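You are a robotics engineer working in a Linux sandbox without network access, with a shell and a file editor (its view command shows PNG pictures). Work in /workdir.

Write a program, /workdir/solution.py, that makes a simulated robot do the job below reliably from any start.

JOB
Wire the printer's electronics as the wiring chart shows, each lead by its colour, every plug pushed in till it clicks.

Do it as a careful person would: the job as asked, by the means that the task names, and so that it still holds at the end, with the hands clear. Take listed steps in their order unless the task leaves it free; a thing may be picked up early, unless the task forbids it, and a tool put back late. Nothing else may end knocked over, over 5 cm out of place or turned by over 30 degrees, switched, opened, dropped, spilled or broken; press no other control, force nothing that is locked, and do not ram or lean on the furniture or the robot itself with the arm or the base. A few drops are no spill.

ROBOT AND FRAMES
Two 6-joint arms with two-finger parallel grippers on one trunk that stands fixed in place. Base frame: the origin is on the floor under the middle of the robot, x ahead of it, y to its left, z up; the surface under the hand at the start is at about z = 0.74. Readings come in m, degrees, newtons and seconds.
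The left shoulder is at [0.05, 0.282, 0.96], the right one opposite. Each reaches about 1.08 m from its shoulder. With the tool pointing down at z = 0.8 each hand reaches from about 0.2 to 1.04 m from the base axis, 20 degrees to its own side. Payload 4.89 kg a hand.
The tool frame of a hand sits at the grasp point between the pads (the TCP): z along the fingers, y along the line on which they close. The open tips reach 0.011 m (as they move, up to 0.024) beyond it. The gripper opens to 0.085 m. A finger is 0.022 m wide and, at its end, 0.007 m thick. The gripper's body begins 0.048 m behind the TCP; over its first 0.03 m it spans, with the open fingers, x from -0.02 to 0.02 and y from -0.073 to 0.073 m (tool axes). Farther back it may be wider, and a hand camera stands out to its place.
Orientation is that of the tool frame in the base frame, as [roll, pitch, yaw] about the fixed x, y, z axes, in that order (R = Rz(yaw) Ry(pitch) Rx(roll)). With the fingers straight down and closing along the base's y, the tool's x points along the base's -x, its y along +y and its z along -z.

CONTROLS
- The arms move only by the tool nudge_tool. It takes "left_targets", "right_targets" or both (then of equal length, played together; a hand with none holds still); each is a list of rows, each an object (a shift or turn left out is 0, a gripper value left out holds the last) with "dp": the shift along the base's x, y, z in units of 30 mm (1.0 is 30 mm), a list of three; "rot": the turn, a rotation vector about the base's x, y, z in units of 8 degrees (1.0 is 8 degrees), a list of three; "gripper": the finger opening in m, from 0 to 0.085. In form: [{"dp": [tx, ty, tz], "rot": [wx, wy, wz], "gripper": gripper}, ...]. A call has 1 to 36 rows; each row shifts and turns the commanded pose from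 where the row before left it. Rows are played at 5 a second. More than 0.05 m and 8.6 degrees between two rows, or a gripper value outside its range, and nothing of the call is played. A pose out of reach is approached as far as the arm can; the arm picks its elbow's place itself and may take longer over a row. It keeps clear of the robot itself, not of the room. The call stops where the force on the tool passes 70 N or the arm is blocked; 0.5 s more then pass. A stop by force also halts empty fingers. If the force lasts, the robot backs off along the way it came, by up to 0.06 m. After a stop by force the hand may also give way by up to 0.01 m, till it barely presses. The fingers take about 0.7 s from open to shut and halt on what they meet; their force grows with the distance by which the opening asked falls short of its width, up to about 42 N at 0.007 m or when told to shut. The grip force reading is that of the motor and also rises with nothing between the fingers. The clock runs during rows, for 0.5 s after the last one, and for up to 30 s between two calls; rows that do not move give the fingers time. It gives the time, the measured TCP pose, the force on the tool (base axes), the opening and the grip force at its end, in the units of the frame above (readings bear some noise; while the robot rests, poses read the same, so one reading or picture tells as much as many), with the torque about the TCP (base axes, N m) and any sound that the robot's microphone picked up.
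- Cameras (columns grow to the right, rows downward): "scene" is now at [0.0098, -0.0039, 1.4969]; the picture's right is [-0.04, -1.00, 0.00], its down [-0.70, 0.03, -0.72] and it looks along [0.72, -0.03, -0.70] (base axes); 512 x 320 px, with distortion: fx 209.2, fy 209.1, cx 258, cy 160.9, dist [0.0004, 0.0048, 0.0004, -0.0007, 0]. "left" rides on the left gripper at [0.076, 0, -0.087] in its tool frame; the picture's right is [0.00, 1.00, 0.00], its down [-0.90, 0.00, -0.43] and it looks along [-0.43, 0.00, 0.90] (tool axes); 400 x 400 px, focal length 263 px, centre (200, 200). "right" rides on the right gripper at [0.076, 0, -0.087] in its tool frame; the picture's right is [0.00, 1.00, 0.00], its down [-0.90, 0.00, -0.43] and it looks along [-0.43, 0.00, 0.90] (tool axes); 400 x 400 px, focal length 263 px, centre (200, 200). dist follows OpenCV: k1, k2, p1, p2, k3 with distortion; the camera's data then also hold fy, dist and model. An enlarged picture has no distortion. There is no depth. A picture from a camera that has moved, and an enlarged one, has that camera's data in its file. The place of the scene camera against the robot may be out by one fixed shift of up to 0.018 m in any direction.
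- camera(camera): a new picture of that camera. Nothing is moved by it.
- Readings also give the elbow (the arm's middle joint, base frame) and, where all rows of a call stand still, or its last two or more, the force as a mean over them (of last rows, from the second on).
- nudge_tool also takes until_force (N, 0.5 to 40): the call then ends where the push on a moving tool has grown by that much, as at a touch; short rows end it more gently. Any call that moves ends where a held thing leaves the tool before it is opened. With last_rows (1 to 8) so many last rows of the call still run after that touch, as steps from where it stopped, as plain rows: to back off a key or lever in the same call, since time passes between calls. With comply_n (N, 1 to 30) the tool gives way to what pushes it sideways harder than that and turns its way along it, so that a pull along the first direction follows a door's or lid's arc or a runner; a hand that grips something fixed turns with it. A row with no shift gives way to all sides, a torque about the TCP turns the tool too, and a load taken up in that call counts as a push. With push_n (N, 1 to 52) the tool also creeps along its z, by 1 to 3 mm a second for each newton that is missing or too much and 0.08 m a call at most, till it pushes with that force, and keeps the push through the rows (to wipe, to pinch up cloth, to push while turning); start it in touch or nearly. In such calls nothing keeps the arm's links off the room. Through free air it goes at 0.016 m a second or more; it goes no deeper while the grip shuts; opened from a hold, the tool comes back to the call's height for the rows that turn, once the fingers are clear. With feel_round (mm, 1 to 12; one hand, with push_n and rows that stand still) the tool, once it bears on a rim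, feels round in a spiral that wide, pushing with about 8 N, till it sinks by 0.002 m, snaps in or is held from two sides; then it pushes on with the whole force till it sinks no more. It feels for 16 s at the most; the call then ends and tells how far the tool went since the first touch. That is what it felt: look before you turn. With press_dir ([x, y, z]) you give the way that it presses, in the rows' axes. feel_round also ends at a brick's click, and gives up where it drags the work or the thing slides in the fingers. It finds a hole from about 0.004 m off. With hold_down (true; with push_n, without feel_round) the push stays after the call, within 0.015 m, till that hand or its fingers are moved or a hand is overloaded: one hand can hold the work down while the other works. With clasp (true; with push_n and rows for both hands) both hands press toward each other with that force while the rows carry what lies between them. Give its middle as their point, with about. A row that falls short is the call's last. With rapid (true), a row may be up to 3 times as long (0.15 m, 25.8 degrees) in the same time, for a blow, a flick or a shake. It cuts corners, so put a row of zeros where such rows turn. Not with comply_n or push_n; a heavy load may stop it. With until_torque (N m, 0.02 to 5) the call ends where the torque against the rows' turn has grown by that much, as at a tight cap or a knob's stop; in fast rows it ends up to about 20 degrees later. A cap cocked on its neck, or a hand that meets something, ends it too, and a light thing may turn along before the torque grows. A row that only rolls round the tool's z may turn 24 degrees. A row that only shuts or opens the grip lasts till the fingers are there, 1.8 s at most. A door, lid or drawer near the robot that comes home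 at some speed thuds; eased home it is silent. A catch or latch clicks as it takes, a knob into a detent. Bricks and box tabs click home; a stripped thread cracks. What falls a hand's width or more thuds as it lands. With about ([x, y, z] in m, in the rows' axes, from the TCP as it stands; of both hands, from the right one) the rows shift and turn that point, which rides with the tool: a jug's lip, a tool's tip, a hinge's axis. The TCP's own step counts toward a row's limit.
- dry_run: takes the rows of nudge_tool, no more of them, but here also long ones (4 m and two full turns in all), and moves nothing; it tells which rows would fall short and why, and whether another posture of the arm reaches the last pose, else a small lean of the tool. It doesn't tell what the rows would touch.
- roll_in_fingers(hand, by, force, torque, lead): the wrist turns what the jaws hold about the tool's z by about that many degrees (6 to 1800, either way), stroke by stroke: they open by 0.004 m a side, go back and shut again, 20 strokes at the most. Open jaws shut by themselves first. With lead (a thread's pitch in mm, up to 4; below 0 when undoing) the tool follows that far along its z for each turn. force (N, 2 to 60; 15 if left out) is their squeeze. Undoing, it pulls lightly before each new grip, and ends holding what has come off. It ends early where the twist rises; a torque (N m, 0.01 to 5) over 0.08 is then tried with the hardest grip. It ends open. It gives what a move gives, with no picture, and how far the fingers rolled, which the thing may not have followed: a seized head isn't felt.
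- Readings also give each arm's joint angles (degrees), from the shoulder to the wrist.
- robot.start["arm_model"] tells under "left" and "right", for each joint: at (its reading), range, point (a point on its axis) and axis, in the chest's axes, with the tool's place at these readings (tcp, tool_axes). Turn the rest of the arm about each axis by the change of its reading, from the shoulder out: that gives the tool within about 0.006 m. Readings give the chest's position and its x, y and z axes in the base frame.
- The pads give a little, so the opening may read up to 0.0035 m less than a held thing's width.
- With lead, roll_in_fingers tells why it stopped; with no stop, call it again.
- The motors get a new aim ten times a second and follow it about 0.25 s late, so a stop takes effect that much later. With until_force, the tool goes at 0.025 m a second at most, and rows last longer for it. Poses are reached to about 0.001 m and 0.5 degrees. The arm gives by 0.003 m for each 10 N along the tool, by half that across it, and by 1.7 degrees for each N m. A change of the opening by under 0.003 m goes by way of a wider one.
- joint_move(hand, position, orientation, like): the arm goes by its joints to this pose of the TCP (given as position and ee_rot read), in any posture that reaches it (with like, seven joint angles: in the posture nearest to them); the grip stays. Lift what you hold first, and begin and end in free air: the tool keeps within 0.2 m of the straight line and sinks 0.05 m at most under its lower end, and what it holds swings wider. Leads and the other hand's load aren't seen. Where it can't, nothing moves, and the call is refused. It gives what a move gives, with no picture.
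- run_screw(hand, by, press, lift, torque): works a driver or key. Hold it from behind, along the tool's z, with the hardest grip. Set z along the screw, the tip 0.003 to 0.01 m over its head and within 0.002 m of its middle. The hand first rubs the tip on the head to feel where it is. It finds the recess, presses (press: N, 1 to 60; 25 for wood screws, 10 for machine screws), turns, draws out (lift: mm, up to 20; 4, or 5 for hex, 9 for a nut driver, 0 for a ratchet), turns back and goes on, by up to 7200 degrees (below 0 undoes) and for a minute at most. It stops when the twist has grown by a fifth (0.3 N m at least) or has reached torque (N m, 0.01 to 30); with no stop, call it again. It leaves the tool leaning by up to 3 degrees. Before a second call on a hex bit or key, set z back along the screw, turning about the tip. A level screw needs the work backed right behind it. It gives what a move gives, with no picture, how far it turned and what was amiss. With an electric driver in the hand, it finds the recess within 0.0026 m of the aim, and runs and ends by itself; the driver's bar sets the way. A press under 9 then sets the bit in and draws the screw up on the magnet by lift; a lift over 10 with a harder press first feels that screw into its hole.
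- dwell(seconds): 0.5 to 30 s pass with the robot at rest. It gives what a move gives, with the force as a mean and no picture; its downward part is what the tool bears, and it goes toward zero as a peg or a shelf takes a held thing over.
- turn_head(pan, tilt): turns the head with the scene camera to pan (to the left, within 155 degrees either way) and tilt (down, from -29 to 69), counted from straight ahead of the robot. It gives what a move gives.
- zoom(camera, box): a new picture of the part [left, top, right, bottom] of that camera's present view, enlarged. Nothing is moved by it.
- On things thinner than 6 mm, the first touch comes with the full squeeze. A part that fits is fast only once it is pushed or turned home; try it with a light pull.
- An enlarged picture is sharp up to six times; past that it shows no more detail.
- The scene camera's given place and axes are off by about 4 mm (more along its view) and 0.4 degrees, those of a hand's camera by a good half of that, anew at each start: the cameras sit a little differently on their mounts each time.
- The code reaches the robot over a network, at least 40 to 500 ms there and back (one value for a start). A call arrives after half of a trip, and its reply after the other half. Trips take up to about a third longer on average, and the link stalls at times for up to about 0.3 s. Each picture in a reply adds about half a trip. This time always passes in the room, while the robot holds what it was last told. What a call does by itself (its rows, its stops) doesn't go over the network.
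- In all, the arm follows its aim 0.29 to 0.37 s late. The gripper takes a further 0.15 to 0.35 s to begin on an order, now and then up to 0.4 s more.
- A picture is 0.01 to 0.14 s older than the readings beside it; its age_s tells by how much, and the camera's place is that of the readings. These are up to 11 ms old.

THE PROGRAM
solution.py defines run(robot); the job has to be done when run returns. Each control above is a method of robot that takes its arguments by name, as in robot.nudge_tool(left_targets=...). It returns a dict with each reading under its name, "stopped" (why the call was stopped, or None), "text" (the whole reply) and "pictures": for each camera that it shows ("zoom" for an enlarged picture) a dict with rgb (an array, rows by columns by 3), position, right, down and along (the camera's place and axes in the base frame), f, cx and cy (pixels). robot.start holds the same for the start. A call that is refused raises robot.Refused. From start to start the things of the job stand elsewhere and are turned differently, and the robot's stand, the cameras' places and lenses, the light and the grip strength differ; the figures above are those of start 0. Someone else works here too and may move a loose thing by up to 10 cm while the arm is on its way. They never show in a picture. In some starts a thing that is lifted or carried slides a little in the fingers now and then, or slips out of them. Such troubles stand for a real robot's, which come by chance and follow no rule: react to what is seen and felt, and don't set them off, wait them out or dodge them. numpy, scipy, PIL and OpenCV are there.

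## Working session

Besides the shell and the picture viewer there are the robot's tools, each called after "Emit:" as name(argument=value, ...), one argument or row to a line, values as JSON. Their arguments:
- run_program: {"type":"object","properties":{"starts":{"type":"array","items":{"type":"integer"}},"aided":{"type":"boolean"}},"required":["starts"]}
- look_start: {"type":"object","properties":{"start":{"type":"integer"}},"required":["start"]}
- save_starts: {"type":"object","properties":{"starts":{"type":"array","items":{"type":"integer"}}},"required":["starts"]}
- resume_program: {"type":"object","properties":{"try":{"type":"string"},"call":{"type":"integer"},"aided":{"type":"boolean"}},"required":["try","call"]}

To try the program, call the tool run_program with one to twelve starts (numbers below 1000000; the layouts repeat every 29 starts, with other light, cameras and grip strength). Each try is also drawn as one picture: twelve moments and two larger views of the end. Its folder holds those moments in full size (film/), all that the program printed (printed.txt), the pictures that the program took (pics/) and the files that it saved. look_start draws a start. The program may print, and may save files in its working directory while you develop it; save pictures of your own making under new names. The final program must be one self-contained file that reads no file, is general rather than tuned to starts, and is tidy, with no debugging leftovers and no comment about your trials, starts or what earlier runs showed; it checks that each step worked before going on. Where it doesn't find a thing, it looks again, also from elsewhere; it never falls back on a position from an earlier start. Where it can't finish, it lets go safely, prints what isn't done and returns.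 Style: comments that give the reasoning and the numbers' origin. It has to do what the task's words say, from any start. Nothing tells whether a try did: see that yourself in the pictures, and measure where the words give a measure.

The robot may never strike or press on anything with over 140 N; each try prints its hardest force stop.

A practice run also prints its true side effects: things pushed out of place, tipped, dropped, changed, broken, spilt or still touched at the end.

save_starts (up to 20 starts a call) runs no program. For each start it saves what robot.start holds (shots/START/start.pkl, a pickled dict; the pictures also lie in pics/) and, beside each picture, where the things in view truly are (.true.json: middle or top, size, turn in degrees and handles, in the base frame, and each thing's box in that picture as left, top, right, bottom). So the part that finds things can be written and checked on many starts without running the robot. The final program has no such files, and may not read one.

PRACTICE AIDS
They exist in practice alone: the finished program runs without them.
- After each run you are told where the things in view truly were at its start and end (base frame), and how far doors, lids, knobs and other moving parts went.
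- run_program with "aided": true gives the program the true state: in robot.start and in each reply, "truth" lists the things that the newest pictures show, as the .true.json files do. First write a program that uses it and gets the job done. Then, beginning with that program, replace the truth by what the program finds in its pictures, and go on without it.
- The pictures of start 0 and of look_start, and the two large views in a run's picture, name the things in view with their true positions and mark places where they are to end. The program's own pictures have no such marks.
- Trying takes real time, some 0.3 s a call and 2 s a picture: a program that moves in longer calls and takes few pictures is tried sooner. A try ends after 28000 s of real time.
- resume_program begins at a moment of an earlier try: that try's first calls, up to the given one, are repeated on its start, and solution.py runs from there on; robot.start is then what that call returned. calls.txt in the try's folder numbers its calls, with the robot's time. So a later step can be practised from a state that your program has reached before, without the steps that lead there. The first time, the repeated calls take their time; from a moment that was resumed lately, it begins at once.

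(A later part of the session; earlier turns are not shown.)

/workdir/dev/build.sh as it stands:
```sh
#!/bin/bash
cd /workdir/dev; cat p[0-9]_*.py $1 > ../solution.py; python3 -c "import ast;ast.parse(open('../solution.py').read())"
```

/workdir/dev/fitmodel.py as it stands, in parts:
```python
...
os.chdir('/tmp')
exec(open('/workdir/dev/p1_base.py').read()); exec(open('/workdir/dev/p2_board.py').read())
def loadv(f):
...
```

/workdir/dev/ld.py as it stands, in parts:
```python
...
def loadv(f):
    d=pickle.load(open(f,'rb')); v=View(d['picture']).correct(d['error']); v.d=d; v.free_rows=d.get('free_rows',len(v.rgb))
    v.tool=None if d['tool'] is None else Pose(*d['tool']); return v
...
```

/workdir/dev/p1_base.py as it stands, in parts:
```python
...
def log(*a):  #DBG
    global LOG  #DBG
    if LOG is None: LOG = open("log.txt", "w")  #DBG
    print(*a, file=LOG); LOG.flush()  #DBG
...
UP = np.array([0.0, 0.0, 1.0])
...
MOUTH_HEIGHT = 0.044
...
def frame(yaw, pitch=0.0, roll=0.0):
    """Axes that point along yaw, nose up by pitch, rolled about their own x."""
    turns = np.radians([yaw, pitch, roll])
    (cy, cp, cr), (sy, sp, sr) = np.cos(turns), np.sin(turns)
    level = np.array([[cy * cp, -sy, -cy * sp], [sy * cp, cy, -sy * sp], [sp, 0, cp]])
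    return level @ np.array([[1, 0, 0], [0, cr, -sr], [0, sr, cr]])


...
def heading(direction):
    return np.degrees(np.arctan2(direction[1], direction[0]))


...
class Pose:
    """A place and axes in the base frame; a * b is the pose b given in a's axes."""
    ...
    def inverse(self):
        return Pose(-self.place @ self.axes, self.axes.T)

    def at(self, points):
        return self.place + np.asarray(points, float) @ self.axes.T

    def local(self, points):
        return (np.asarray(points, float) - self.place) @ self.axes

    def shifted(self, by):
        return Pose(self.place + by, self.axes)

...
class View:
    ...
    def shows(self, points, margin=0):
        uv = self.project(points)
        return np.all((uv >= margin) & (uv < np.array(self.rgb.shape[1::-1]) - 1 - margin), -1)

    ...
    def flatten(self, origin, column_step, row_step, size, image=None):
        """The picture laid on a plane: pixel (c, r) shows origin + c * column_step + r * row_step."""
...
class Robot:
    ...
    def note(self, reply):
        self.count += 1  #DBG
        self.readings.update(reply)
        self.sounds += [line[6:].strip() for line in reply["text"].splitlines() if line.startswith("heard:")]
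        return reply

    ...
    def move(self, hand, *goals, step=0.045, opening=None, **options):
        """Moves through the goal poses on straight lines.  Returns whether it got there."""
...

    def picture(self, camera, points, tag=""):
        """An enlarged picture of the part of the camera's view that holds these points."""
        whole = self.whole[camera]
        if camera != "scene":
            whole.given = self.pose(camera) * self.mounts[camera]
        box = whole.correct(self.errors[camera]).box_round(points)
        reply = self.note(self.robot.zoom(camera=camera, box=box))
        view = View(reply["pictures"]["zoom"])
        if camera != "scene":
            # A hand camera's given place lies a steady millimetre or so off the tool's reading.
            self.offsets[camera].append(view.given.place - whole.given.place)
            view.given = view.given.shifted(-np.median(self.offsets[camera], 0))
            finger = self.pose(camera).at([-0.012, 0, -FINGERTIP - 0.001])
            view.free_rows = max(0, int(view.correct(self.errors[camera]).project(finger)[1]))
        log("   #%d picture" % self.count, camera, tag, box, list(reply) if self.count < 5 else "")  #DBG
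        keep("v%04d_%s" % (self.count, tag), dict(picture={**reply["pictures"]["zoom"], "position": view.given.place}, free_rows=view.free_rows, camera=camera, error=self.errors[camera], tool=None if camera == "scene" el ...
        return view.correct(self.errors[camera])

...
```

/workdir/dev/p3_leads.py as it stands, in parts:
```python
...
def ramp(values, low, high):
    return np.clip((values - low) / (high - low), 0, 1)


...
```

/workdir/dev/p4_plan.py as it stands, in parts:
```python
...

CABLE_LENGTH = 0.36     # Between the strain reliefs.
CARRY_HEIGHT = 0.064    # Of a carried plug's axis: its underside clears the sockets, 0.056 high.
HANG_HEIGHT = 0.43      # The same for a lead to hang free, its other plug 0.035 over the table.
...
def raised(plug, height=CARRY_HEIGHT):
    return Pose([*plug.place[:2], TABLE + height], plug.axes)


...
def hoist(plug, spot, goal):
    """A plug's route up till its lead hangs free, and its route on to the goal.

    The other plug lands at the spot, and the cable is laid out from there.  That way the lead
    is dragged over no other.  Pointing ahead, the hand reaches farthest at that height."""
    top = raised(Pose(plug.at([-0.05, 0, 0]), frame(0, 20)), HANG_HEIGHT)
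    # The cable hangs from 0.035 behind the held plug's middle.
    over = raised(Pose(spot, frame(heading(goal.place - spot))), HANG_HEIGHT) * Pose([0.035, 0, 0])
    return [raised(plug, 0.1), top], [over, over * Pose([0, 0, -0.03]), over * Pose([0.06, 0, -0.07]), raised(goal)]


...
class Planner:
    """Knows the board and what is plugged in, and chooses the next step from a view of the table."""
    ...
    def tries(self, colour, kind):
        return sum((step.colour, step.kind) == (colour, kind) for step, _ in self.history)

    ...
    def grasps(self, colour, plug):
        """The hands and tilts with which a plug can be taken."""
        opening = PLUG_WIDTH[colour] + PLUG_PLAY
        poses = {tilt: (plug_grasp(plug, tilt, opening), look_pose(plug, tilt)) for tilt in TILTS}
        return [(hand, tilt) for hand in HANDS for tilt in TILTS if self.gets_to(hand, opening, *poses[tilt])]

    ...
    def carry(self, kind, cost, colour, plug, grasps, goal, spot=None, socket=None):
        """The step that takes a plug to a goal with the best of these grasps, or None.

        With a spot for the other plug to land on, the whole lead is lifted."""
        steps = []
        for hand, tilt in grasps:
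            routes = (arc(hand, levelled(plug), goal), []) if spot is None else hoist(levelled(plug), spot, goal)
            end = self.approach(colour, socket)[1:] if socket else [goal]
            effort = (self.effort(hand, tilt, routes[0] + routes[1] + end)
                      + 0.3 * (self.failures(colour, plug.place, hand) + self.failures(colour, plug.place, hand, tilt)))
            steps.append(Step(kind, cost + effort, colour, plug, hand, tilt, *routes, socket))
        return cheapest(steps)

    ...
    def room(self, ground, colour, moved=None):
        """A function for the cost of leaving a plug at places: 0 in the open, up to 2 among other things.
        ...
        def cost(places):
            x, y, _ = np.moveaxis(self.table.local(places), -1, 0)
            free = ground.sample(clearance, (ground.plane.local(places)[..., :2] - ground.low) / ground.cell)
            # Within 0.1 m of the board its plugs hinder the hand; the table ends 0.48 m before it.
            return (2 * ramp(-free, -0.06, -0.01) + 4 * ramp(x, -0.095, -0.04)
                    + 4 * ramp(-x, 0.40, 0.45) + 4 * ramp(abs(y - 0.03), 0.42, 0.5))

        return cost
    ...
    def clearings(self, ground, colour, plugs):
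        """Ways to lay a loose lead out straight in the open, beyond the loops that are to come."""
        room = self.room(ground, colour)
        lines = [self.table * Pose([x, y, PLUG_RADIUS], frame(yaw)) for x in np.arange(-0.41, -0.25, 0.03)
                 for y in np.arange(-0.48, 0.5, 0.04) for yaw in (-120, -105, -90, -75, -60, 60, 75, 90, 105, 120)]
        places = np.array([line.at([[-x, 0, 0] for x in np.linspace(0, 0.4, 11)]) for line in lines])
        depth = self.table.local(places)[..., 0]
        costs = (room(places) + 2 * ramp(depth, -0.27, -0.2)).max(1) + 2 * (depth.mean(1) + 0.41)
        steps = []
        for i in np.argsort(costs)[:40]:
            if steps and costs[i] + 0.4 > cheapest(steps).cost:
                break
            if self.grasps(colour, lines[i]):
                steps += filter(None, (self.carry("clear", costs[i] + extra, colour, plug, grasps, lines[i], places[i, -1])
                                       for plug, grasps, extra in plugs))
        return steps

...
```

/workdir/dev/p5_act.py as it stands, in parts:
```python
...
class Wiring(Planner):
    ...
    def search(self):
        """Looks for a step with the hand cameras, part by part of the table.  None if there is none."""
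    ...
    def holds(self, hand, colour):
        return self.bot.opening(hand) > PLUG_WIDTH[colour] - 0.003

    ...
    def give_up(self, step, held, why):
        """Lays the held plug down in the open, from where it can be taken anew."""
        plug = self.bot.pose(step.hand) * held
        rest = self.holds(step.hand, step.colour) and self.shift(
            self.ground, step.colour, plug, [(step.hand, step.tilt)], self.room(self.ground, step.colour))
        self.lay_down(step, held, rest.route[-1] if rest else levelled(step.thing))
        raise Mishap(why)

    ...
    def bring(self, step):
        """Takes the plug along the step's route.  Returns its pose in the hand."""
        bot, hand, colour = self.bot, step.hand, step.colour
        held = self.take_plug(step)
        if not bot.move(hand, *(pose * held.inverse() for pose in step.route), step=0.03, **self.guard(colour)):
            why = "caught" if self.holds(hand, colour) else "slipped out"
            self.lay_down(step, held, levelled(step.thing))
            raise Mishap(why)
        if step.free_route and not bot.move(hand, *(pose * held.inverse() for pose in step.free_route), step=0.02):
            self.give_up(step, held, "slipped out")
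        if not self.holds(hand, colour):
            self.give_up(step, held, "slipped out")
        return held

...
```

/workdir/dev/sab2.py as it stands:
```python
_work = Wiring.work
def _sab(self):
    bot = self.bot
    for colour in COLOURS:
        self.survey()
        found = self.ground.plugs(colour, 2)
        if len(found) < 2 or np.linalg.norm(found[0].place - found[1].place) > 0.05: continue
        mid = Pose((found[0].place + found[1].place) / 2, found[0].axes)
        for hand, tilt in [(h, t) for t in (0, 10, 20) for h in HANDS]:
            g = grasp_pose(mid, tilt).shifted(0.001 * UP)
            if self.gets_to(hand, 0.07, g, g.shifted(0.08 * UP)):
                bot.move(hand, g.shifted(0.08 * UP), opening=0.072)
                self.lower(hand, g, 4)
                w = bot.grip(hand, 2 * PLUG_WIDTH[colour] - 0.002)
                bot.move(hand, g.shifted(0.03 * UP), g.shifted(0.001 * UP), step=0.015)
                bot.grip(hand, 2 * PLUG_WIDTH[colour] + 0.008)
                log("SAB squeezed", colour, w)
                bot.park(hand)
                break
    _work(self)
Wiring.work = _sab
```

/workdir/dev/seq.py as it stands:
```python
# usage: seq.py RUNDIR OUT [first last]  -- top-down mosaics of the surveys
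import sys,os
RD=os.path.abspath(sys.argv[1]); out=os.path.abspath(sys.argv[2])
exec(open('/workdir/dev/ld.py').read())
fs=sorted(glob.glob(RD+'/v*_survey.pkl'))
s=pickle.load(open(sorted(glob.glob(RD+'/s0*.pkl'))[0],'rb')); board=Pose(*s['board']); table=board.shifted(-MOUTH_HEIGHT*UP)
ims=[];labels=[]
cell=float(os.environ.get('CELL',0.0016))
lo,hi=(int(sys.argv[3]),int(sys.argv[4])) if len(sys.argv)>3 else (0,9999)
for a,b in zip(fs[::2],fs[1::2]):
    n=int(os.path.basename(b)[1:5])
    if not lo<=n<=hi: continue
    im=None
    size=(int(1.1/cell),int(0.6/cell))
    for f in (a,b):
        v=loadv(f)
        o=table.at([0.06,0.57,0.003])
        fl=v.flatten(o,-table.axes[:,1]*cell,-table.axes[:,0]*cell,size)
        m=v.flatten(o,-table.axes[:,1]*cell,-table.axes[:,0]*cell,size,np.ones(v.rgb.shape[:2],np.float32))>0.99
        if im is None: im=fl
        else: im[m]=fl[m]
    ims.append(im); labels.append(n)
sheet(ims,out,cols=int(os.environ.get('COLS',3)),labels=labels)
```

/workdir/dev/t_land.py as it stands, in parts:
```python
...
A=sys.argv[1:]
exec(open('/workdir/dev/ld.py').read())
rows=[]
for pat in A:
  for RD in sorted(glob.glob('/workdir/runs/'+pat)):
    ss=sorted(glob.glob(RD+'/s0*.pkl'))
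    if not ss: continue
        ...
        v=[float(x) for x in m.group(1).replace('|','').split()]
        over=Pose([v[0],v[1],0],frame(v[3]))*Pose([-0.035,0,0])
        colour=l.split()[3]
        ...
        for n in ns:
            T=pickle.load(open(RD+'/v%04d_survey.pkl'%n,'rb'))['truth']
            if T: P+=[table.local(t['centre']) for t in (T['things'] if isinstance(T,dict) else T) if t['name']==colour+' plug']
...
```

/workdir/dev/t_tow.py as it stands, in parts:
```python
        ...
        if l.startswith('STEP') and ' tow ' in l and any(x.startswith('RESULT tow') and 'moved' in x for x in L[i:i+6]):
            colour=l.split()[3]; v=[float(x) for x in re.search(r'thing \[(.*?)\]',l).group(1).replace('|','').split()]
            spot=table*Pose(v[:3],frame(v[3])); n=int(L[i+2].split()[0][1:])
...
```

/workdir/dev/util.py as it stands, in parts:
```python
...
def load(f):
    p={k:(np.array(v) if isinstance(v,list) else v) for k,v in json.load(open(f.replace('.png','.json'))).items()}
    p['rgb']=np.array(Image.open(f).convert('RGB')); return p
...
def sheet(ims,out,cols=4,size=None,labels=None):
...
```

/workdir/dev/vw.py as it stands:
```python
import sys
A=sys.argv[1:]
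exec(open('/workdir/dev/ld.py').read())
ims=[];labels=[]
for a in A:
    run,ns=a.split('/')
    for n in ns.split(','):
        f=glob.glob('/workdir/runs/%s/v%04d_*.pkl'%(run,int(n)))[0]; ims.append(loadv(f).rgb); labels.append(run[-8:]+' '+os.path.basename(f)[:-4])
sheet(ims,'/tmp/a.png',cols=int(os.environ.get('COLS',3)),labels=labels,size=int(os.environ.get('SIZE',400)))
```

```bash
cd /workdir/dev; grep -h "WATCH\|^STEP" ../runs/023_*/log.txt; COLS=4 SIZE=380 python3 vw.py 023_start37/$(ls ../runs/023_start37/v*_lay.pkl | sed -E 's/.*v0*([0-9]+)_lay.*/\1/' | paste -sd,)
```

```text
STEP #26 clear red right 20 cost 0.45 thing [-0.0923 -0.0769 0.0058 | 70.0 0.0 0.0] goal [-0.3800 0.0800 0.0638 | 90.0 0.0 0.0] over [-0.3800 -0.2850 0.4298 | 90.0 0.0 0.0] cpu 2.1
WATCH 36 red [array([ 35,  -1, 431]), array([-110,   46,   74])]
WATCH 38 red [array([ 33,   1, 400]), array([ 20, -47,  33])]
WATCH 40 red [array([ 93,   0, 360]), array([  6, -35,  22])]
WATCH 42 red [array([154,   0, 300]), array([ 13, -24,  19])]
WATCH 44 red [array([217,   0, 242]), array([ 18, -22,  10])]
WATCH 46 red [array([277,  -1, 182]), array([ 19, -23,   8])]
WATCH 48 red [array([336,  -1, 124]), array([ 20, -24,   8])]
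WATCH 50 red [array([400,   1,  65]), array([ 29, -37,   6])]
```

View /tmp/a.png

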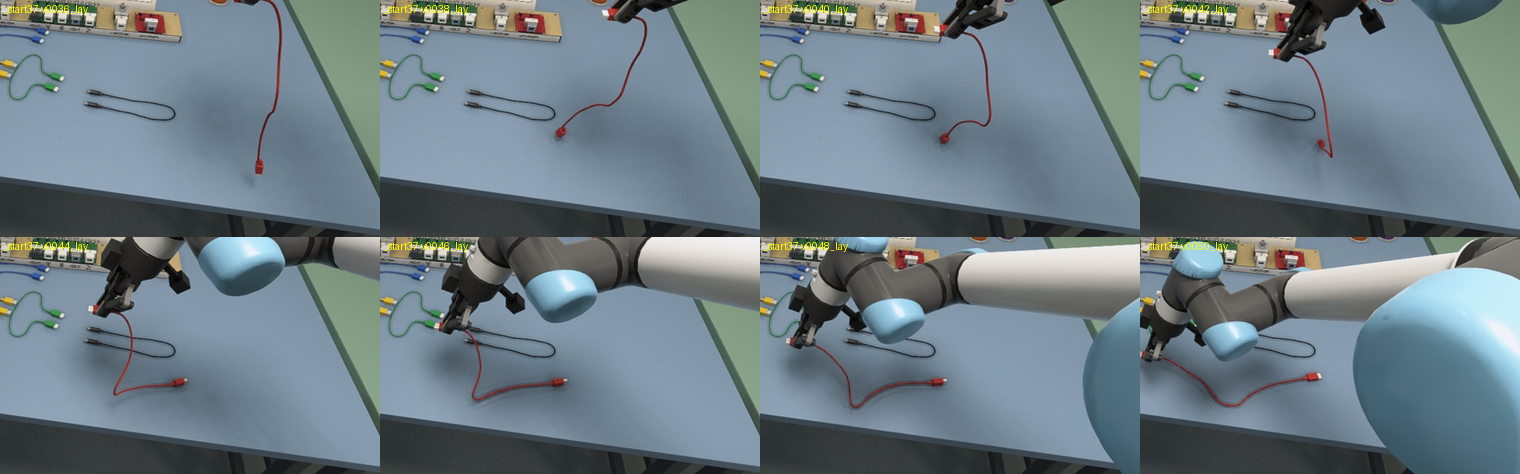

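```bash
cd /workdir/dev; python3 - <<'EOF'
def sub(f,a,b):
    s=open(f).read(); assert s.count(a)==1,(f,a,s.count(a)); open(f,'w').write(s.replace(a,b))
sub('p4_plan.py','''    # The cable hangs from 0.035 behind the held plug's middle.
    over = raised(Pose(spot, frame(heading(goal.place - spot))), HANG_HEIGHT) * Pose([0.035, 0, 0])
    return [raised(plug, 0.1), top], [over, over * Pose([0, 0, -0.03]), over * Pose([0.06, 0, -0.07]), raised(goal)]
''','''    # The stiff cable hangs down 0.06 behind the held plug's middle.
    over = raised(Pose(spot, frame(heading(goal.place - spot))), HANG_HEIGHT) * Pose([0.06, 0, 0])
    return [raised(plug, 0.1), top], [over, over * Pose([0, 0, -0.03]), over * Pose([0.05, 0, -0.07]), raised(goal)]
''')
sub('p4_plan.py','''        steps = []
        # The shut fingers are 28 mm wide''','''        steps = []
        if self.table.local(plug.at([-0.07, 0, 0]))[0] < TABLE_FRONT + 0.08:
            return steps
        # The shut fingers are 28 mm wide''')
sub('p4_plan.py','''            # Within 0.1 m of the board its plugs hinder the hand; the table ends 0.48 m before it.
            return (2 * ramp(-free, -0.06, -0.01) + 4 * ramp(x, -0.095, -0.04)
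                    + 4 * ramp(-x, 0.40, 0.45) + 4 * ramp(abs(y - 0.03), 0.42, 0.5))
''','''            # Within 0.1 m of the board its plugs hinder the hand; near the front edge a lead may slide off.
            return (2 * ramp(-free, -0.06, -0.01) + 4 * ramp(x, -0.095, -0.04)
                    + 4 * ramp(TABLE_FRONT - x, -0.085, -0.035) + 4 * ramp(abs(y - 0.03), 0.42, 0.5))
''')
sub('p4_plan.py','''CABLE_LENGTH = 0.36 ''','''TABLE_FRONT = -0.485    # The table's front edge in the board's frame.
CABLE_LENGTH = 0.36 ''')
sub('p4_plan.py','''for x in np.arange(-0.41, -0.25, 0.03)''','''for x in np.arange(-0.41, -0.25, 0.03)''')
sub('p4_plan.py','''        costs = (room(places) + 2 * ramp(depth, -0.27, -0.2)).max(1) + 2 * (depth.mean(1) + 0.41)
''','''        costs = (room(places) + 2 * ramp(depth, -0.27, -0.2)).max(1) + 2 * (depth.mean(1) + 0.41)
        # The hanging plug lands up to 0.07 m off its aim, and must not miss the table.
        costs[depth[:, -1] < TABLE_FRONT + 0.1] = np.inf
''')
sub('p5_act.py','''        if step.free_route and not bot.move(hand, *(pose * held.inverse() for pose in step.free_route), step=0.02):
            self.give_up(step, held, "slipped out")
        if not self.holds(hand, colour):
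''','''        there = True
        if step.free_route:
            over, *down = (pose * held.inverse() for pose in step.free_route)
            there = bot.move(hand, over, step=0.02)
            # The hanging plug swings by up to 0.1 m, which dies away in 3 s.
            bot.dwell(4)
            there = there and bot.move(hand, *down, step=0.02)
        if not (there and self.holds(hand, colour)):
''')
sub('p1_base.py','''    def picture(self, camera''','''    def dwell(self, seconds):
        self.note(self.robot.dwell(seconds=seconds))

    def picture(self, camera''')
EOF
sed -i 's/over=Pose(\[v\[0\],v\[1\],0\],frame(v\[3\]))\*Pose(\[-0.035,0,0\])/over=Pose([v[0],v[1],0],frame(v[3]))*Pose([-0.035 if RD<"\/workdir\/runs\/024" else -0.06,0,0])/' t_land.py
cp sab2.py sab4.py; cat >> sab4.py <<'EOF'
_tows = Planner.tows
Planner.tows = lambda self, ground, colour, plug, cable: _tows(self, ground, colour, plug, cable) if self.tries(colour, "nudge") >= 2 or not self.grasps(colour, plug) else []
EOF
./build.sh sab4.py
```

```text
(no output)
```

Emit:
run_program(
  starts=[44,45,47],
  aided=true,
)

```text
start 44: the program ran to its end; ended at 1586 s after 637 calls; force stops 0; side effects: none; picture: runs/024_start44/film.png
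truly, at the start (base frame, m): red lead middle [0.647, -0.263, 0.743]; red plug middle [0.674, -0.151, 0.746], turned -24.0 degrees; red plug middle [0.71, -0.168, 0.746], turned -24.0 degrees; green lead middle [0.601, 0.058, 0.743]; green plug middle [0.591, -0.041, 0.746], turned 175.0 degrees; green plug middle [0.631, -0.045, 0.746], turned 175.0 degrees; blue lead middle [0.731, 0.19, 0.743]; blue plug middle [0.721, 0.076, 0.746], turned -175.0 degrees; blue plug middle [0.761, 0.08, 0.746], turned -175.0 degrees; yellow lead middle [0.604, 0.261, 0.743]; yellow plug middle [0.563, 0.152, 0.746], turned 170.0 degrees; yellow plug middle [0.603, 0.145, 0.746], turned 170.0 degrees; black lead middle [0.531, -0.276, 0.743]; black plug middle [0.587, -0.175, 0.746], turned -39.0 degrees; black plug middle [0.618, -0.2, 0.746], turned -39.0 degrees
truly, at the end (base frame, m): red lead middle [0.691, 0.023, 0.763]; red plug middle [0.762, 0.1, 0.784], turned -90.0 degrees; red plug middle [0.762, -0.07, 0.785], turned -90.0 degrees; green lead middle [0.678, 0.097, 0.759]; green plug middle [0.762, -0.03, 0.784], turned -90.0 degrees; green plug middle [0.762, 0.23, 0.784], turned -90.0 degrees; blue lead middle [0.654, -0.194, 0.764]; blue plug middle [0.762, -0.24, 0.785], turned -90.0 degrees; blue plug middle [0.762, -0.15, 0.784], turned -90.0 degrees; yellow lead middle [0.686, -0.22, 0.76]; yellow plug middle [0.763, -0.11, 0.784], turned -90.0 degrees; yellow plug middle [0.763, -0.325, 0.784], turned -90.0 degrees; black lead middle [0.677, 0.079, 0.765]; black plug middle [0.763, 0.01, 0.784], turned -91.0 degrees; black plug middle [0.763, 0.165, 0.784], turned -90.0 degrees
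All ten plugs have clicked in.

start 45: the program ran to its end; ended at 1091 s after 482 calls; force stops 0; side effects: none; picture: runs/024_start45/film.png
truly, at the start (base frame, m): red lead middle [0.646, -0.062, 0.743]; red plug middle [0.631, 0.052, 0.746], turned -3.0 degrees; red plug middle [0.671, 0.05, 0.746], turned -3.0 degrees; green lead middle [0.564, 0.12, 0.743]; green plug middle [0.53, 0.008, 0.746], turned -177.0 degrees; green plug middle [0.57, 0.01, 0.746], turned -177.0 degrees; blue lead middle [0.7, 0.308, 0.743]; blue plug middle [0.656, 0.203, 0.746], turned 168.0 degrees; blue plug middle [0.695, 0.194, 0.746], turned 168.0 degrees; yellow lead middle [0.556, 0.237, 0.743]; yellow plug middle [0.479, 0.15, 0.746], turned 149.0 degrees; yellow plug middle [0.513, 0.129, 0.746], turned 149.0 degrees; black lead middle [0.475, -0.218, 0.743]; black plug middle [0.514, -0.11, 0.746], turned -30.0 degrees; black plug middle [0.549, -0.13, 0.746], turned -30.0 degrees
truly, at the end (base frame, m): red lead middle [0.682, 0.177, 0.76]; red plug middle [0.762, 0.08, 0.784], turned -90.0 degrees; red plug middle [0.762, 0.25, 0.784], turned -90.0 degrees; green lead middle [0.681, 0.253, 0.761]; green plug middle [0.762, 0.38, 0.784], turned -90.0 degrees; green plug middle [0.762, 0.12, 0.784], turned -90.0 degrees; blue lead middle [0.654, -0.048, 0.76]; blue plug middle [0.762, -0.09, 0.784], turned -90.0 degrees; blue plug middle [0.762, 0.0, 0.784], turned -90.0 degrees; yellow lead middle [0.664, -0.066, 0.765]; yellow plug middle [0.763, -0.175, 0.784], turned -90.0 degrees; yellow plug middle [0.763, 0.04, 0.784], turned -90.0 degrees; black lead middle [0.657, 0.239, 0.761]; black plug middle [0.763, 0.315, 0.784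], turned -90.0 degrees; black plug middle [0.763, 0.16, 0.783], turned -90.0 degrees
All ten plugs have clicked in.

start 47: the program ran to its end; ended at 1207 s after 476 calls; force stops 0; side effects: none; picture: runs/024_start47/film.png
truly, at the start (base frame, m): red lead middle [0.779, -0.209, 0.743]; red plug middle [0.752, -0.097, 0.746], turned 3.0 degrees; red plug middle [0.792, -0.095, 0.746], turned 3.0 degrees; green lead middle [0.779, 0.121, 0.743]; green plug middle [0.782, 0.006, 0.746], turned -169.0 degrees; green plug middle [0.821, 0.014, 0.746], turned -169.0 degrees; blue lead middle [0.828, 0.251, 0.743]; blue plug middle [0.822, 0.17, 0.746], turned 144.0 degrees; blue plug middle [0.855, 0.146, 0.746], turned 144.0 degrees; yellow lead middle [0.827, 0.452, 0.743]; yellow plug middle [0.788, 0.343, 0.746], turned 170.0 degrees; yellow plug middle [0.827, 0.336, 0.746], turned 170.0 degrees; black lead middle [0.663, -0.195, 0.743]; black plug middle [0.625, -0.086, 0.746], turned 9.0 degrees; black plug middle [0.665, -0.08, 0.746], turned 9.0 degrees
truly, at the end (base frame, m): red lead middle [0.769, 0.113, 0.773]; red plug middle [0.862, 0.2, 0.784], turned 90.0 degrees; red plug middle [0.862, 0.03, 0.784], turned 90.0 degrees; green lead middle [0.776, 0.2, 0.768]; green plug middle [0.862, 0.33, 0.784], turned -90.0 degrees; green plug middle [0.862, 0.07, 0.784], turned -90.0 degrees; blue lead middle [0.783, -0.132, 0.765]; blue plug middle [0.862, -0.14, 0.784], turned -90.0 degrees; blue plug middle [0.862, -0.05, 0.784], turned -90.0 degrees; yellow lead middle [0.766, -0.12, 0.761]; yellow plug middle [0.863, -0.225, 0.784], turned -90.0 degrees; yellow plug middle [0.863, -0.01, 0.784], turned -90.0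 degrees; black lead middle [0.758, 0.181, 0.76]; black plug middle [0.863, 0.265, 0.784], turned -90.0 degrees; black plug middle [0.863, 0.11, 0.784], turned -90.0 degrees
All ten plugs have clicked in.
```

```bash
cd /workdir/dev; ./show.sh ../runs/024_*; python3 t_land.py '024_*' | grep -v "^  "
```

```text
== ../runs/024_start44
#68 clear blue l20 
#87 clear green l20  -> blocked
#97 nudge green l0  (p1 r10) err(0.4 -1.2 -0.9 p1)
#110 clear green l20  -> out of reach
#114 clear green l20 
#133 nudge red l0  (p3 r11) err(-0.7 14.8 -4.2 p3)
#146 insert red r20 X e2.6/0.0 e2.4/0.0 -> slid
#168 insert red r20 X (p0 r-35) p-6.2! felt [0.0009 -0.0001 0.0044 | -0.1 -4.2 -0.5] True
#192 insert red l20 X MOTOR
#214 nudge yellow l0  err(2. -18.1 -0.9 p2)
#227 clear yellow l10 
#247 insert yellow r20 EXT (p-5 r1)
#268 insert yellow r20 EXTRUDER
#287 insert green l20 Y MOTOR
#307 insert green l20 Y
#326 insert blue r20 Z MOTOR (p-4 r-1)
#348 insert blue r20 Z
#369 insert black r20 RELAY err(-0. 12.8 0. p0) -> blocked
#379 nudge black l0  err(-0.4 12.9 0. p0)
#392 insert black r20 RELAY err(18.3 14. 0. p0) -> blocked
#402 insert black l20 HEAT -> blocked
#416 insert black r20 RELAY -> blocked
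#426 nudge black l0 
 <pop#437> PRESS Z MOTOR False []
 PRESS Z False []
#455 nudge blue r0  (p-11 r-1)
#468 nudge blue r0  (p-8 r-7)
#481 tow blue r0  <pop#487>
#492 insert blue r20 Z MOTOR err(0.5 0. 1. p4) e1.2/0.85
#516 insert blue r20 Z
#534 tow black r0 
#545 insert black r20 RELAY
#565 insert black r20 HEAT
 PRESS EXTRUDER True []
 PRESS EXT True []
 PRESS X True []
 PRESS Y True []
 PRESS X MOTOR True []
 PRESS Y MOTOR True []
 steps 31 t 1585.3
== ../runs/024_start45
#76 nudge red l0  (p1 r12) err(0.8 15.5 -4.5 p2)
#89 clear red l20 
#108 nudge green l0  (p4 r8) err(2.5 -16.4 0.6 p5)
#121 nudge blue l0  (p5 r7) err(1.7 -16.9 0.6 p5)
#134 insert blue l20 Z MOTOR -> blocked
#144 insert blue l10 Z MOTOR -> blocked
#154 nudge blue l0 
#167 insert blue l20 Z MOTOR
#188 insert blue r20 Z
#205 nudge yellow l0  (p4 r8) err(0.1 -16.5 0.7 p4)
#218 clear green l20  -> blocked
#228 shift green r20  -> blocked
#238 nudge green l0 
#251 clear green l20  -> blocked
#261 tow green l0 
#272 insert red l20 X
#292 insert red l20 X MOTOR (p-4 r89) w11.9 roll-60.0 <out of reach#300> <short#300> <out of reach#302> <short#302> -> on its side
#306 insert red l10 X MOTOR (p-6 r-1)
#323 clear green l20 
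#342 nudge yellow l0  (p4 r6) err(1.8 -16.6 0.1 p4)
#355 insert yellow l20 EXT
#377 insert yellow l20 EXTRUDER
#394 insert green l20 Y (p-4 r-1)
#414 insert green l20 Y MOTOR
#431 nudge black l0 
#444 insert black l20 RELAY
#464 insert black l20 HEAT
 steps 27 t 1090.4
== ../runs/024_start47
#60 clear red r20  err(1.3 -0.6 -1.2 p3) -> blocked
#70 clear red r10  err(0.8 0.1 -1.6 p3) -> blocked
#80 nudge red l0  err(-1.7 16.5 0. p0)
#93 clear red r20  -> blocked
#103 clear red r10  -> blocked
#113 clear green l20  -> blocked
#123 clear green r20  -> blocked
#133 nudge green l0  (p1 r-9) err(0.6 -16.1 -3. p2)
#146 clear blue l0 
#165 clear green r20  -> blocked
#175 clear green l20 
#194 nudge black l0  err(0.1 13. 0. p0)
#207 nudge black l0 
#220 insert black l20 RELAY
#240 insert black l20 HEAT
#258 clear yellow l20 
#277 insert yellow l20 EXT p-10.9! felt [-0.0003 -0.0002 0.0010 | -0.1 -2.2 -0.4] True
#300 insert yellow r20 EXTRUDER
#319 insert green l20 Y MOTOR
#342 insert green l20 Y
#361 insert blue l20 Z
#382 insert blue r20 Z MOTOR e-4.4/0.8
#400 tow red r0 
#411 insert red r20 X (p0 r87) w12.2 roll-50.0 -> on its side
#426 insert red r20 X
#449 insert red l20 X MOTOR
 PRESS EXT True []
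 steps 26 t 1205.8
clear 8 along [0.0183 0.0187 0.0244 0.0687 0.0851] across [-0.0234 -0.0198  0.0024  0.0179  0.02  ] dx [-0.0234 -0.0182  0.0001  0.0222  0.0234] planned x [-0.38   -0.38   -0.38   -0.3718 -0.238 ]
insert 16 along [-0.0051  0.0063  0.0417  0.071   0.1109] across [-0.0469 -0.034  -0.0044  0.0775  0.1884] dx [-0.0548 -0.044   0.0339  0.0553  0.0734] planned x [-0.3948 -0.3948 -0.3948 -0.3471 -0.2126]
```

```bash
cd /workdir/dev; CELL=0.0024 COLS=3 python3 seq.py ../runs/024_start44 /tmp/a.png 369 545; awk '/^STEP #426 /,/^STEP #455 /' ../runs/024_start44/log.txt | cut -c1-230 | grep -v fits;  awk '/^STEP #481 /,/^RESULT/' ../runs/024_start44/log.txt | cut -c1-230
```

```text
STEP #426 nudge black left 0 cost 4.49 thing [-0.1864 -0.1313 0.0060 | 43.0 0.0 0.0] goal [-0.1859 -0.1493 0.0090 | 43.0 0.0 0.0] over () cpu 7.3
   #427 t=1074.5 left 15 [0.5305 -0.1474 0.8652 | 42.7 0.1 -0.2] F [-0.5  0.4  0.3] open 0.0201  
   #428 picture left pre [40, 118, 166, 244] 
   #429 t=1077.1 left 3 [0.5850 -0.1987 0.8546 | 43.2 -0.2 0.2] F [-0.1  0.   0. ] open 0.0201  
   #430 picture left pre [133, 116, 259, 242] 
  seen [-0.0005 -0.0001 0.0000 | -0.0 0.0 0.0] [('black', 0.89, 0.97, 0), ('black', 0.87, 0.94, 0)] TRUE ['[0.8 0.1 0. ] y1 t90 z[0.74, 0.752]', '[-14.1 -17.4   0. ] y14 t90 z[0.74, 0.752]']
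   #431 t=1079.9 left 3 [0.6238 -0.1815 0.8183 | 42.7 0.1 0.0] F [ 0.3  0.4 -0.7] open 0.0201  
   #432 t=1082.0 left 3 [0.6236 -0.1816 0.8184 | 42.7 0.2 0.0] F [0.3 0.3 0.7] open 0.0001  
   #433 t=1083.4 left 3 [0.6222 -0.1837 0.7840 | 43.2 0.1 0.0] F [-0.4  0.5 -0.4] open 0.0001  
   #434 t=1085.7 left 7 [0.6225 -0.1818 0.7653 | 42.7 -0.2 -0.3] F [ 0.3 -0.3  0.5] open 0.0001 {'until_force': 2} 
   #435 t=1089.0 left 12 [0.5857 -0.2212 0.7687 | 43.2 0.2 0.0] F [ 1.7 -0.3  0.1] open 0.0001 {'until_force': 4} 
RESULT nudge black done
   #436 t=1090.5 left 3 [0.5847 -0.2201 0.8037 | 43.2 -0.1 0.2] F [ 0.5 -0.3 -0.2] open 0.0001  
   #437 t=1095.1 left 19 [0.4599 0.3577 1.1957 | -0.1 0.1 0.1] F [-0.2  0.1 -0.2] open 0.04  ['heard: pop']
   #438 picture scene survey [237, 130, 403, 234] 
   #439 picture scene survey [99, 137, 276, 247] 
   #440 t=1099.5 right 12 [0.7523 -0.2406 0.8771 | -0.2 19.9 -0.1] F [ 0.1 -0.1  0. ] open 0.024  
   #441 t=1101.2 right 4 [0.7506 -0.2389 0.8174 | -0.2 20.0 -0.1] F [1.1 0.  0.8] open 0.024  
   #442 t=1103.2 right 6 [0.7541 -0.2401 0.8081 | 0.3 20.0 -0.1] F [-0.6 -0.8  0.5] open 0.024 {'until_force': 3} 
   #443 t=1105.2 right 3 [0.7541 -0.2401 0.8081 | 0.3 20.0 -0.1] F [ 0.  -0.4 -0.3] open 0.0001  
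   #444 t=1107.2 right 3 [0.7541 -0.2401 0.8081 | 0.3 20.0 -0.1] F [0.4 0.  0.7] open 0.024  
PRESS Z MOTOR False []
   #445 t=1108.7 right 3 [0.7527 -0.2391 0.8420 | 0.3 20.0 -0.1] F [-0.2  0.   0.1] open 0.024  
   #446 t=1112.5 right 14 [0.4600 -0.4619 1.2011 | 0.1 0.2 -0.1] F [-1.1  0.   0.6] open 0.0399  
   #447 t=1115.9 right 13 [0.7549 -0.1526 0.8746 | -0.3 20.0 0.3] F [ 0.4  0.6 -0.1] open 0.0239  
   #448 t=1117.6 right 4 [0.7514 -0.1457 0.8210 | -0.1 19.9 -0.2] F [-0.2 -0.2  1.4] open 0.0239  
   #449 t=1119.8 right 7 [0.7511 -0.1498 0.8075 | -0.1 19.7 -0.3] F [-0.5 -0.5  1.5] open 0.0239 {'until_force': 3} ["stopped in row 7 (right hand): the force on the tool changed by as much as was asked; the commanded pose now lie
   #450 t=1121.7 right 3 [0.7508 -0.1498 0.8079 | -0.1 19.7 -0.3] F [-1.  -0.1  0.8] open 0.0  
   #451 t=1123.8 right 3 [0.7511 -0.1500 0.8082 | -0.1 19.7 -0.3] F [-0.6  0.3  1.3] open 0.0242  
PRESS Z False []
   #452 t=1125.2 right 3 [0.7509 -0.1499 0.8430 | -0.1 19.8 -0.3] F [-0.4  0.5  0.3] open 0.0242  
   #453 t=1129.2 right 15 [0.4578 -0.4600 1.1987 | -0.0 0.3 0.3] F [-0.8  0.  -0.2] open 0.0401  
   #454 picture scene survey [237, 130, 403, 234] 
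   #455 picture scene survey [99, 137, 276, 247] 
  agenda [(1.0, 'blue', 'in'), (1.49, 'black', 'in'), (1.75, 'black', 'clear'), (4.3, 'blue', 'clear')] [('blue', 'black')]
  plugs blue [([-0.2500 -0.2572 0.0060 | -117.3 0.0 0.0], 4, 2.5)]
STEP #455 nudge blue right 0 cost 2.25 thing [-0.2500 -0.2572 0.0060 | -117.3 0.0 0.0] goal [-0.2325 -0.2528 0.0090 | -117.3 0.0 0.0] over () cpu 2.9
STEP #481 tow blue right 0 cost 1.89 thing [-0.2094 -0.0365 0.0020 | 78.3 0.0 0.0] goal [-0.2380 0.0697 0.0020 | 78.3 0.0 0.0] over () cpu 3.7
   #482 t=1193.9 right 13 [0.5622 -0.1086 0.8607 | 78.2 0.0 -0.3] F [ 0.5 -0.9 -0.6] open 0.013  
   #483 picture right pre [139, 110, 259, 231] 
  cable [0.0001 -0.0002 -0.0000 | -0.3 0.0 0.0]
   #484 t=1196.4 right 6 [0.5653 -0.1076 0.7754 | 77.7 -0.0 -0.2] F [ 0.4 -0.1  0. ] open 0.013  
   #485 t=1198.6 right 6 [0.5657 -0.1084 0.7643 | 78.2 0.0 0.3] F [1.2 0.8 0.8] open 0.013 {'until_force': 2} ["stopped in row 6 (right hand): the force on the tool changed by as much as was asked; the commanded pose now lies on t
   #486 t=1200.5 right 3 [0.5656 -0.1084 0.7644 | 78.2 0.0 0.3] F [-0.2  0.5 -0.2] open 0.0032  
   #487 t=1207.8 right 13 [0.5354 -0.0020 0.7677 | 78.2 0.0 0.3] F [-0.1  0.2 -0.3] open 0.0032 {'until_force': 4} ['heard: pop']
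   #488 t=1209.5 right 3 [0.5354 -0.0021 0.7677 | 78.2 0.0 0.3] F [ 0.4 -0.5  0.4] open 0.0133  
RESULT tow blue done
```

View /tmp/a.png

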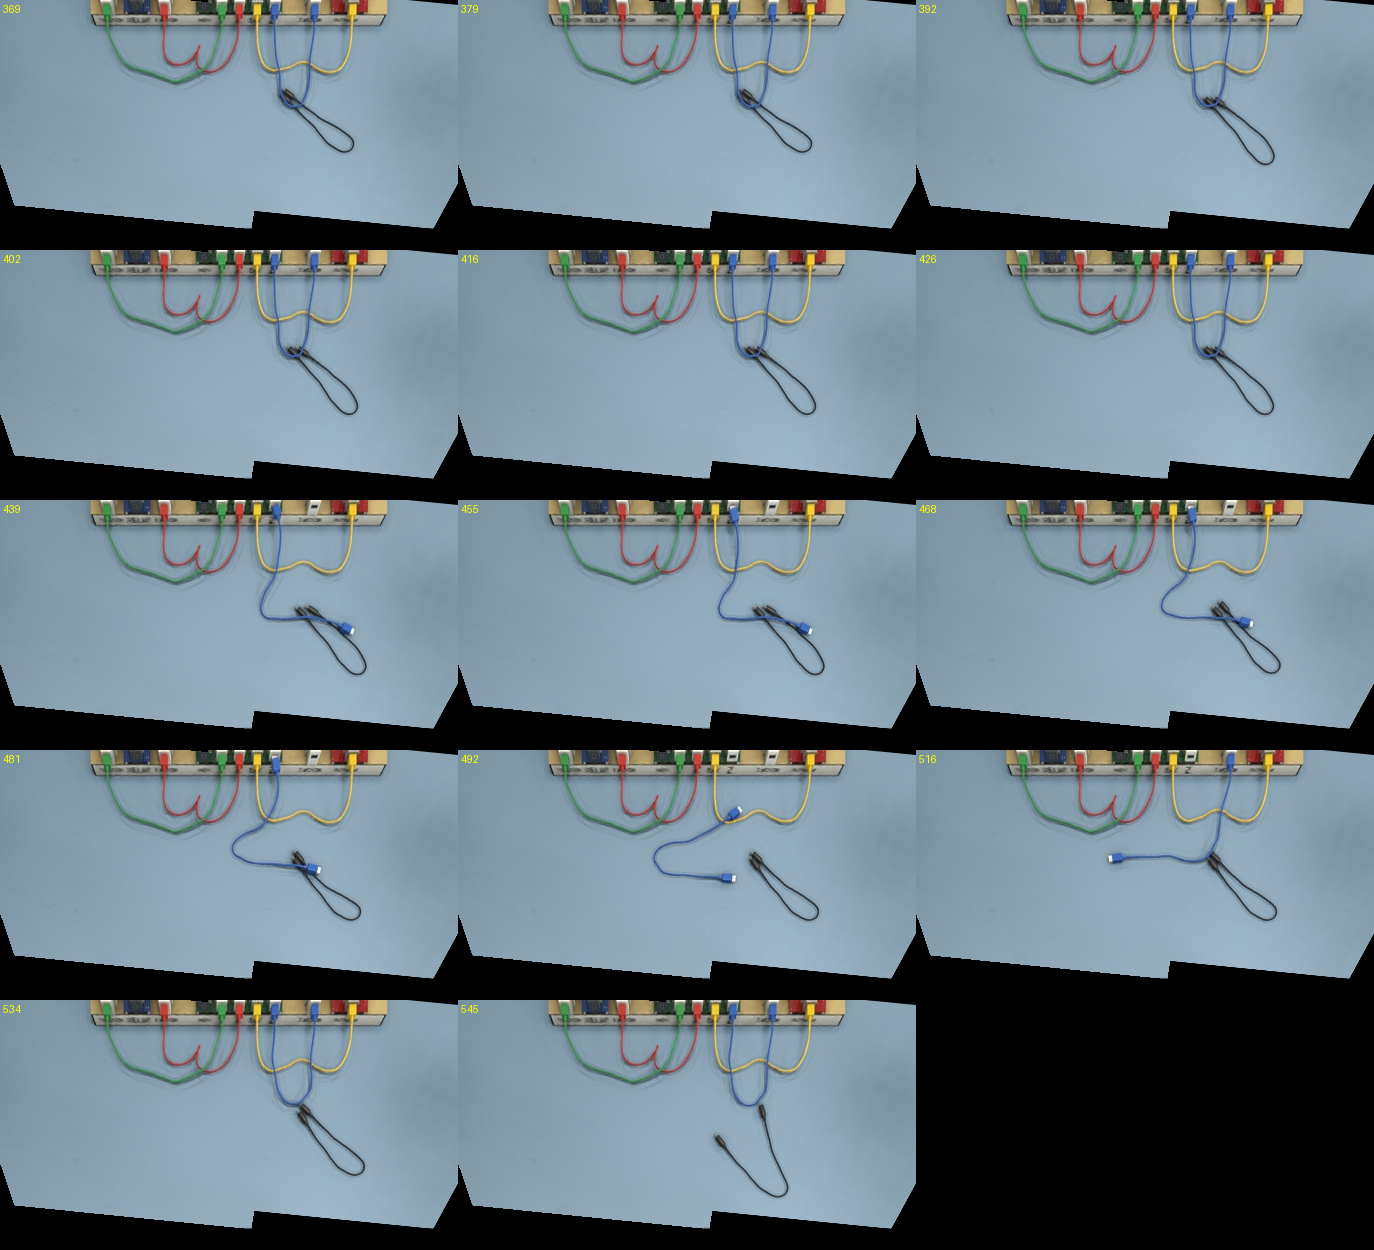

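```bash
cd /workdir/dev; cat > t_nudge.py <<'EOF'
import sys,re
A=sys.argv[1:]
exec(open('/workdir/dev/ld.py').read())
ims=[];labels=[]
for pat in A:
  for RD in sorted(glob.glob('/workdir/runs/'+pat)):
    board=Pose(*pickle.load(open(sorted(glob.glob(RD+'/s0*.pkl'))[0],'rb'))['board']); table=board.shifted(-MOUTH_HEIGHT*UP)
    L=open(RD+'/log.txt').read().split('\n')
    sv=sorted(int(os.path.basename(f)[1:5]) for f in glob.glob(RD+'/s0*.pkl'))
    for i,l in enumerate(L):
        if l.startswith('STEP') and ' nudge ' in l:
            n=int(l.split()[1][1:]); v=[float(x) for x in re.search(r'thing \[(.*?)\]',l).group(1).replace('|','').split()]
            g=[float(x) for x in re.search(r'goal \[(.*?)\]',l).group(1).replace('|','').split()]
            spot=table*Pose(v[:3],frame(v[3])); end=spot.local(table.at(g[:3]))
            pair=[]
            for k in (n,min(s for s in sv if s>n)):
                im=None
                for kk in (k-1,k):
                    V=loadv(RD+'/v%04d_survey.pkl'%kk)
                    if V.shows(spot.place,30) or (im is None and kk==k): im=V.flatten(spot.at([0.06,0.04,0]),-spot.axes[:,1]*0.0007,-spot.axes[:,0]*0.0007,(114,230))
                cv2.circle(im,(int((0.04-end[1])/0.0007),int((0.06-end[0])/0.0007)),2,(255,255,255),-1)
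                pair.append(im)
            ims.append(np.hstack(pair)); labels.append('%s %d'%(RD[-2:],n))
sheet(ims,'/tmp/a.png',cols=6,labels=labels)
EOF
python3 t_nudge.py '024_*'
```

```text
(no output)
```

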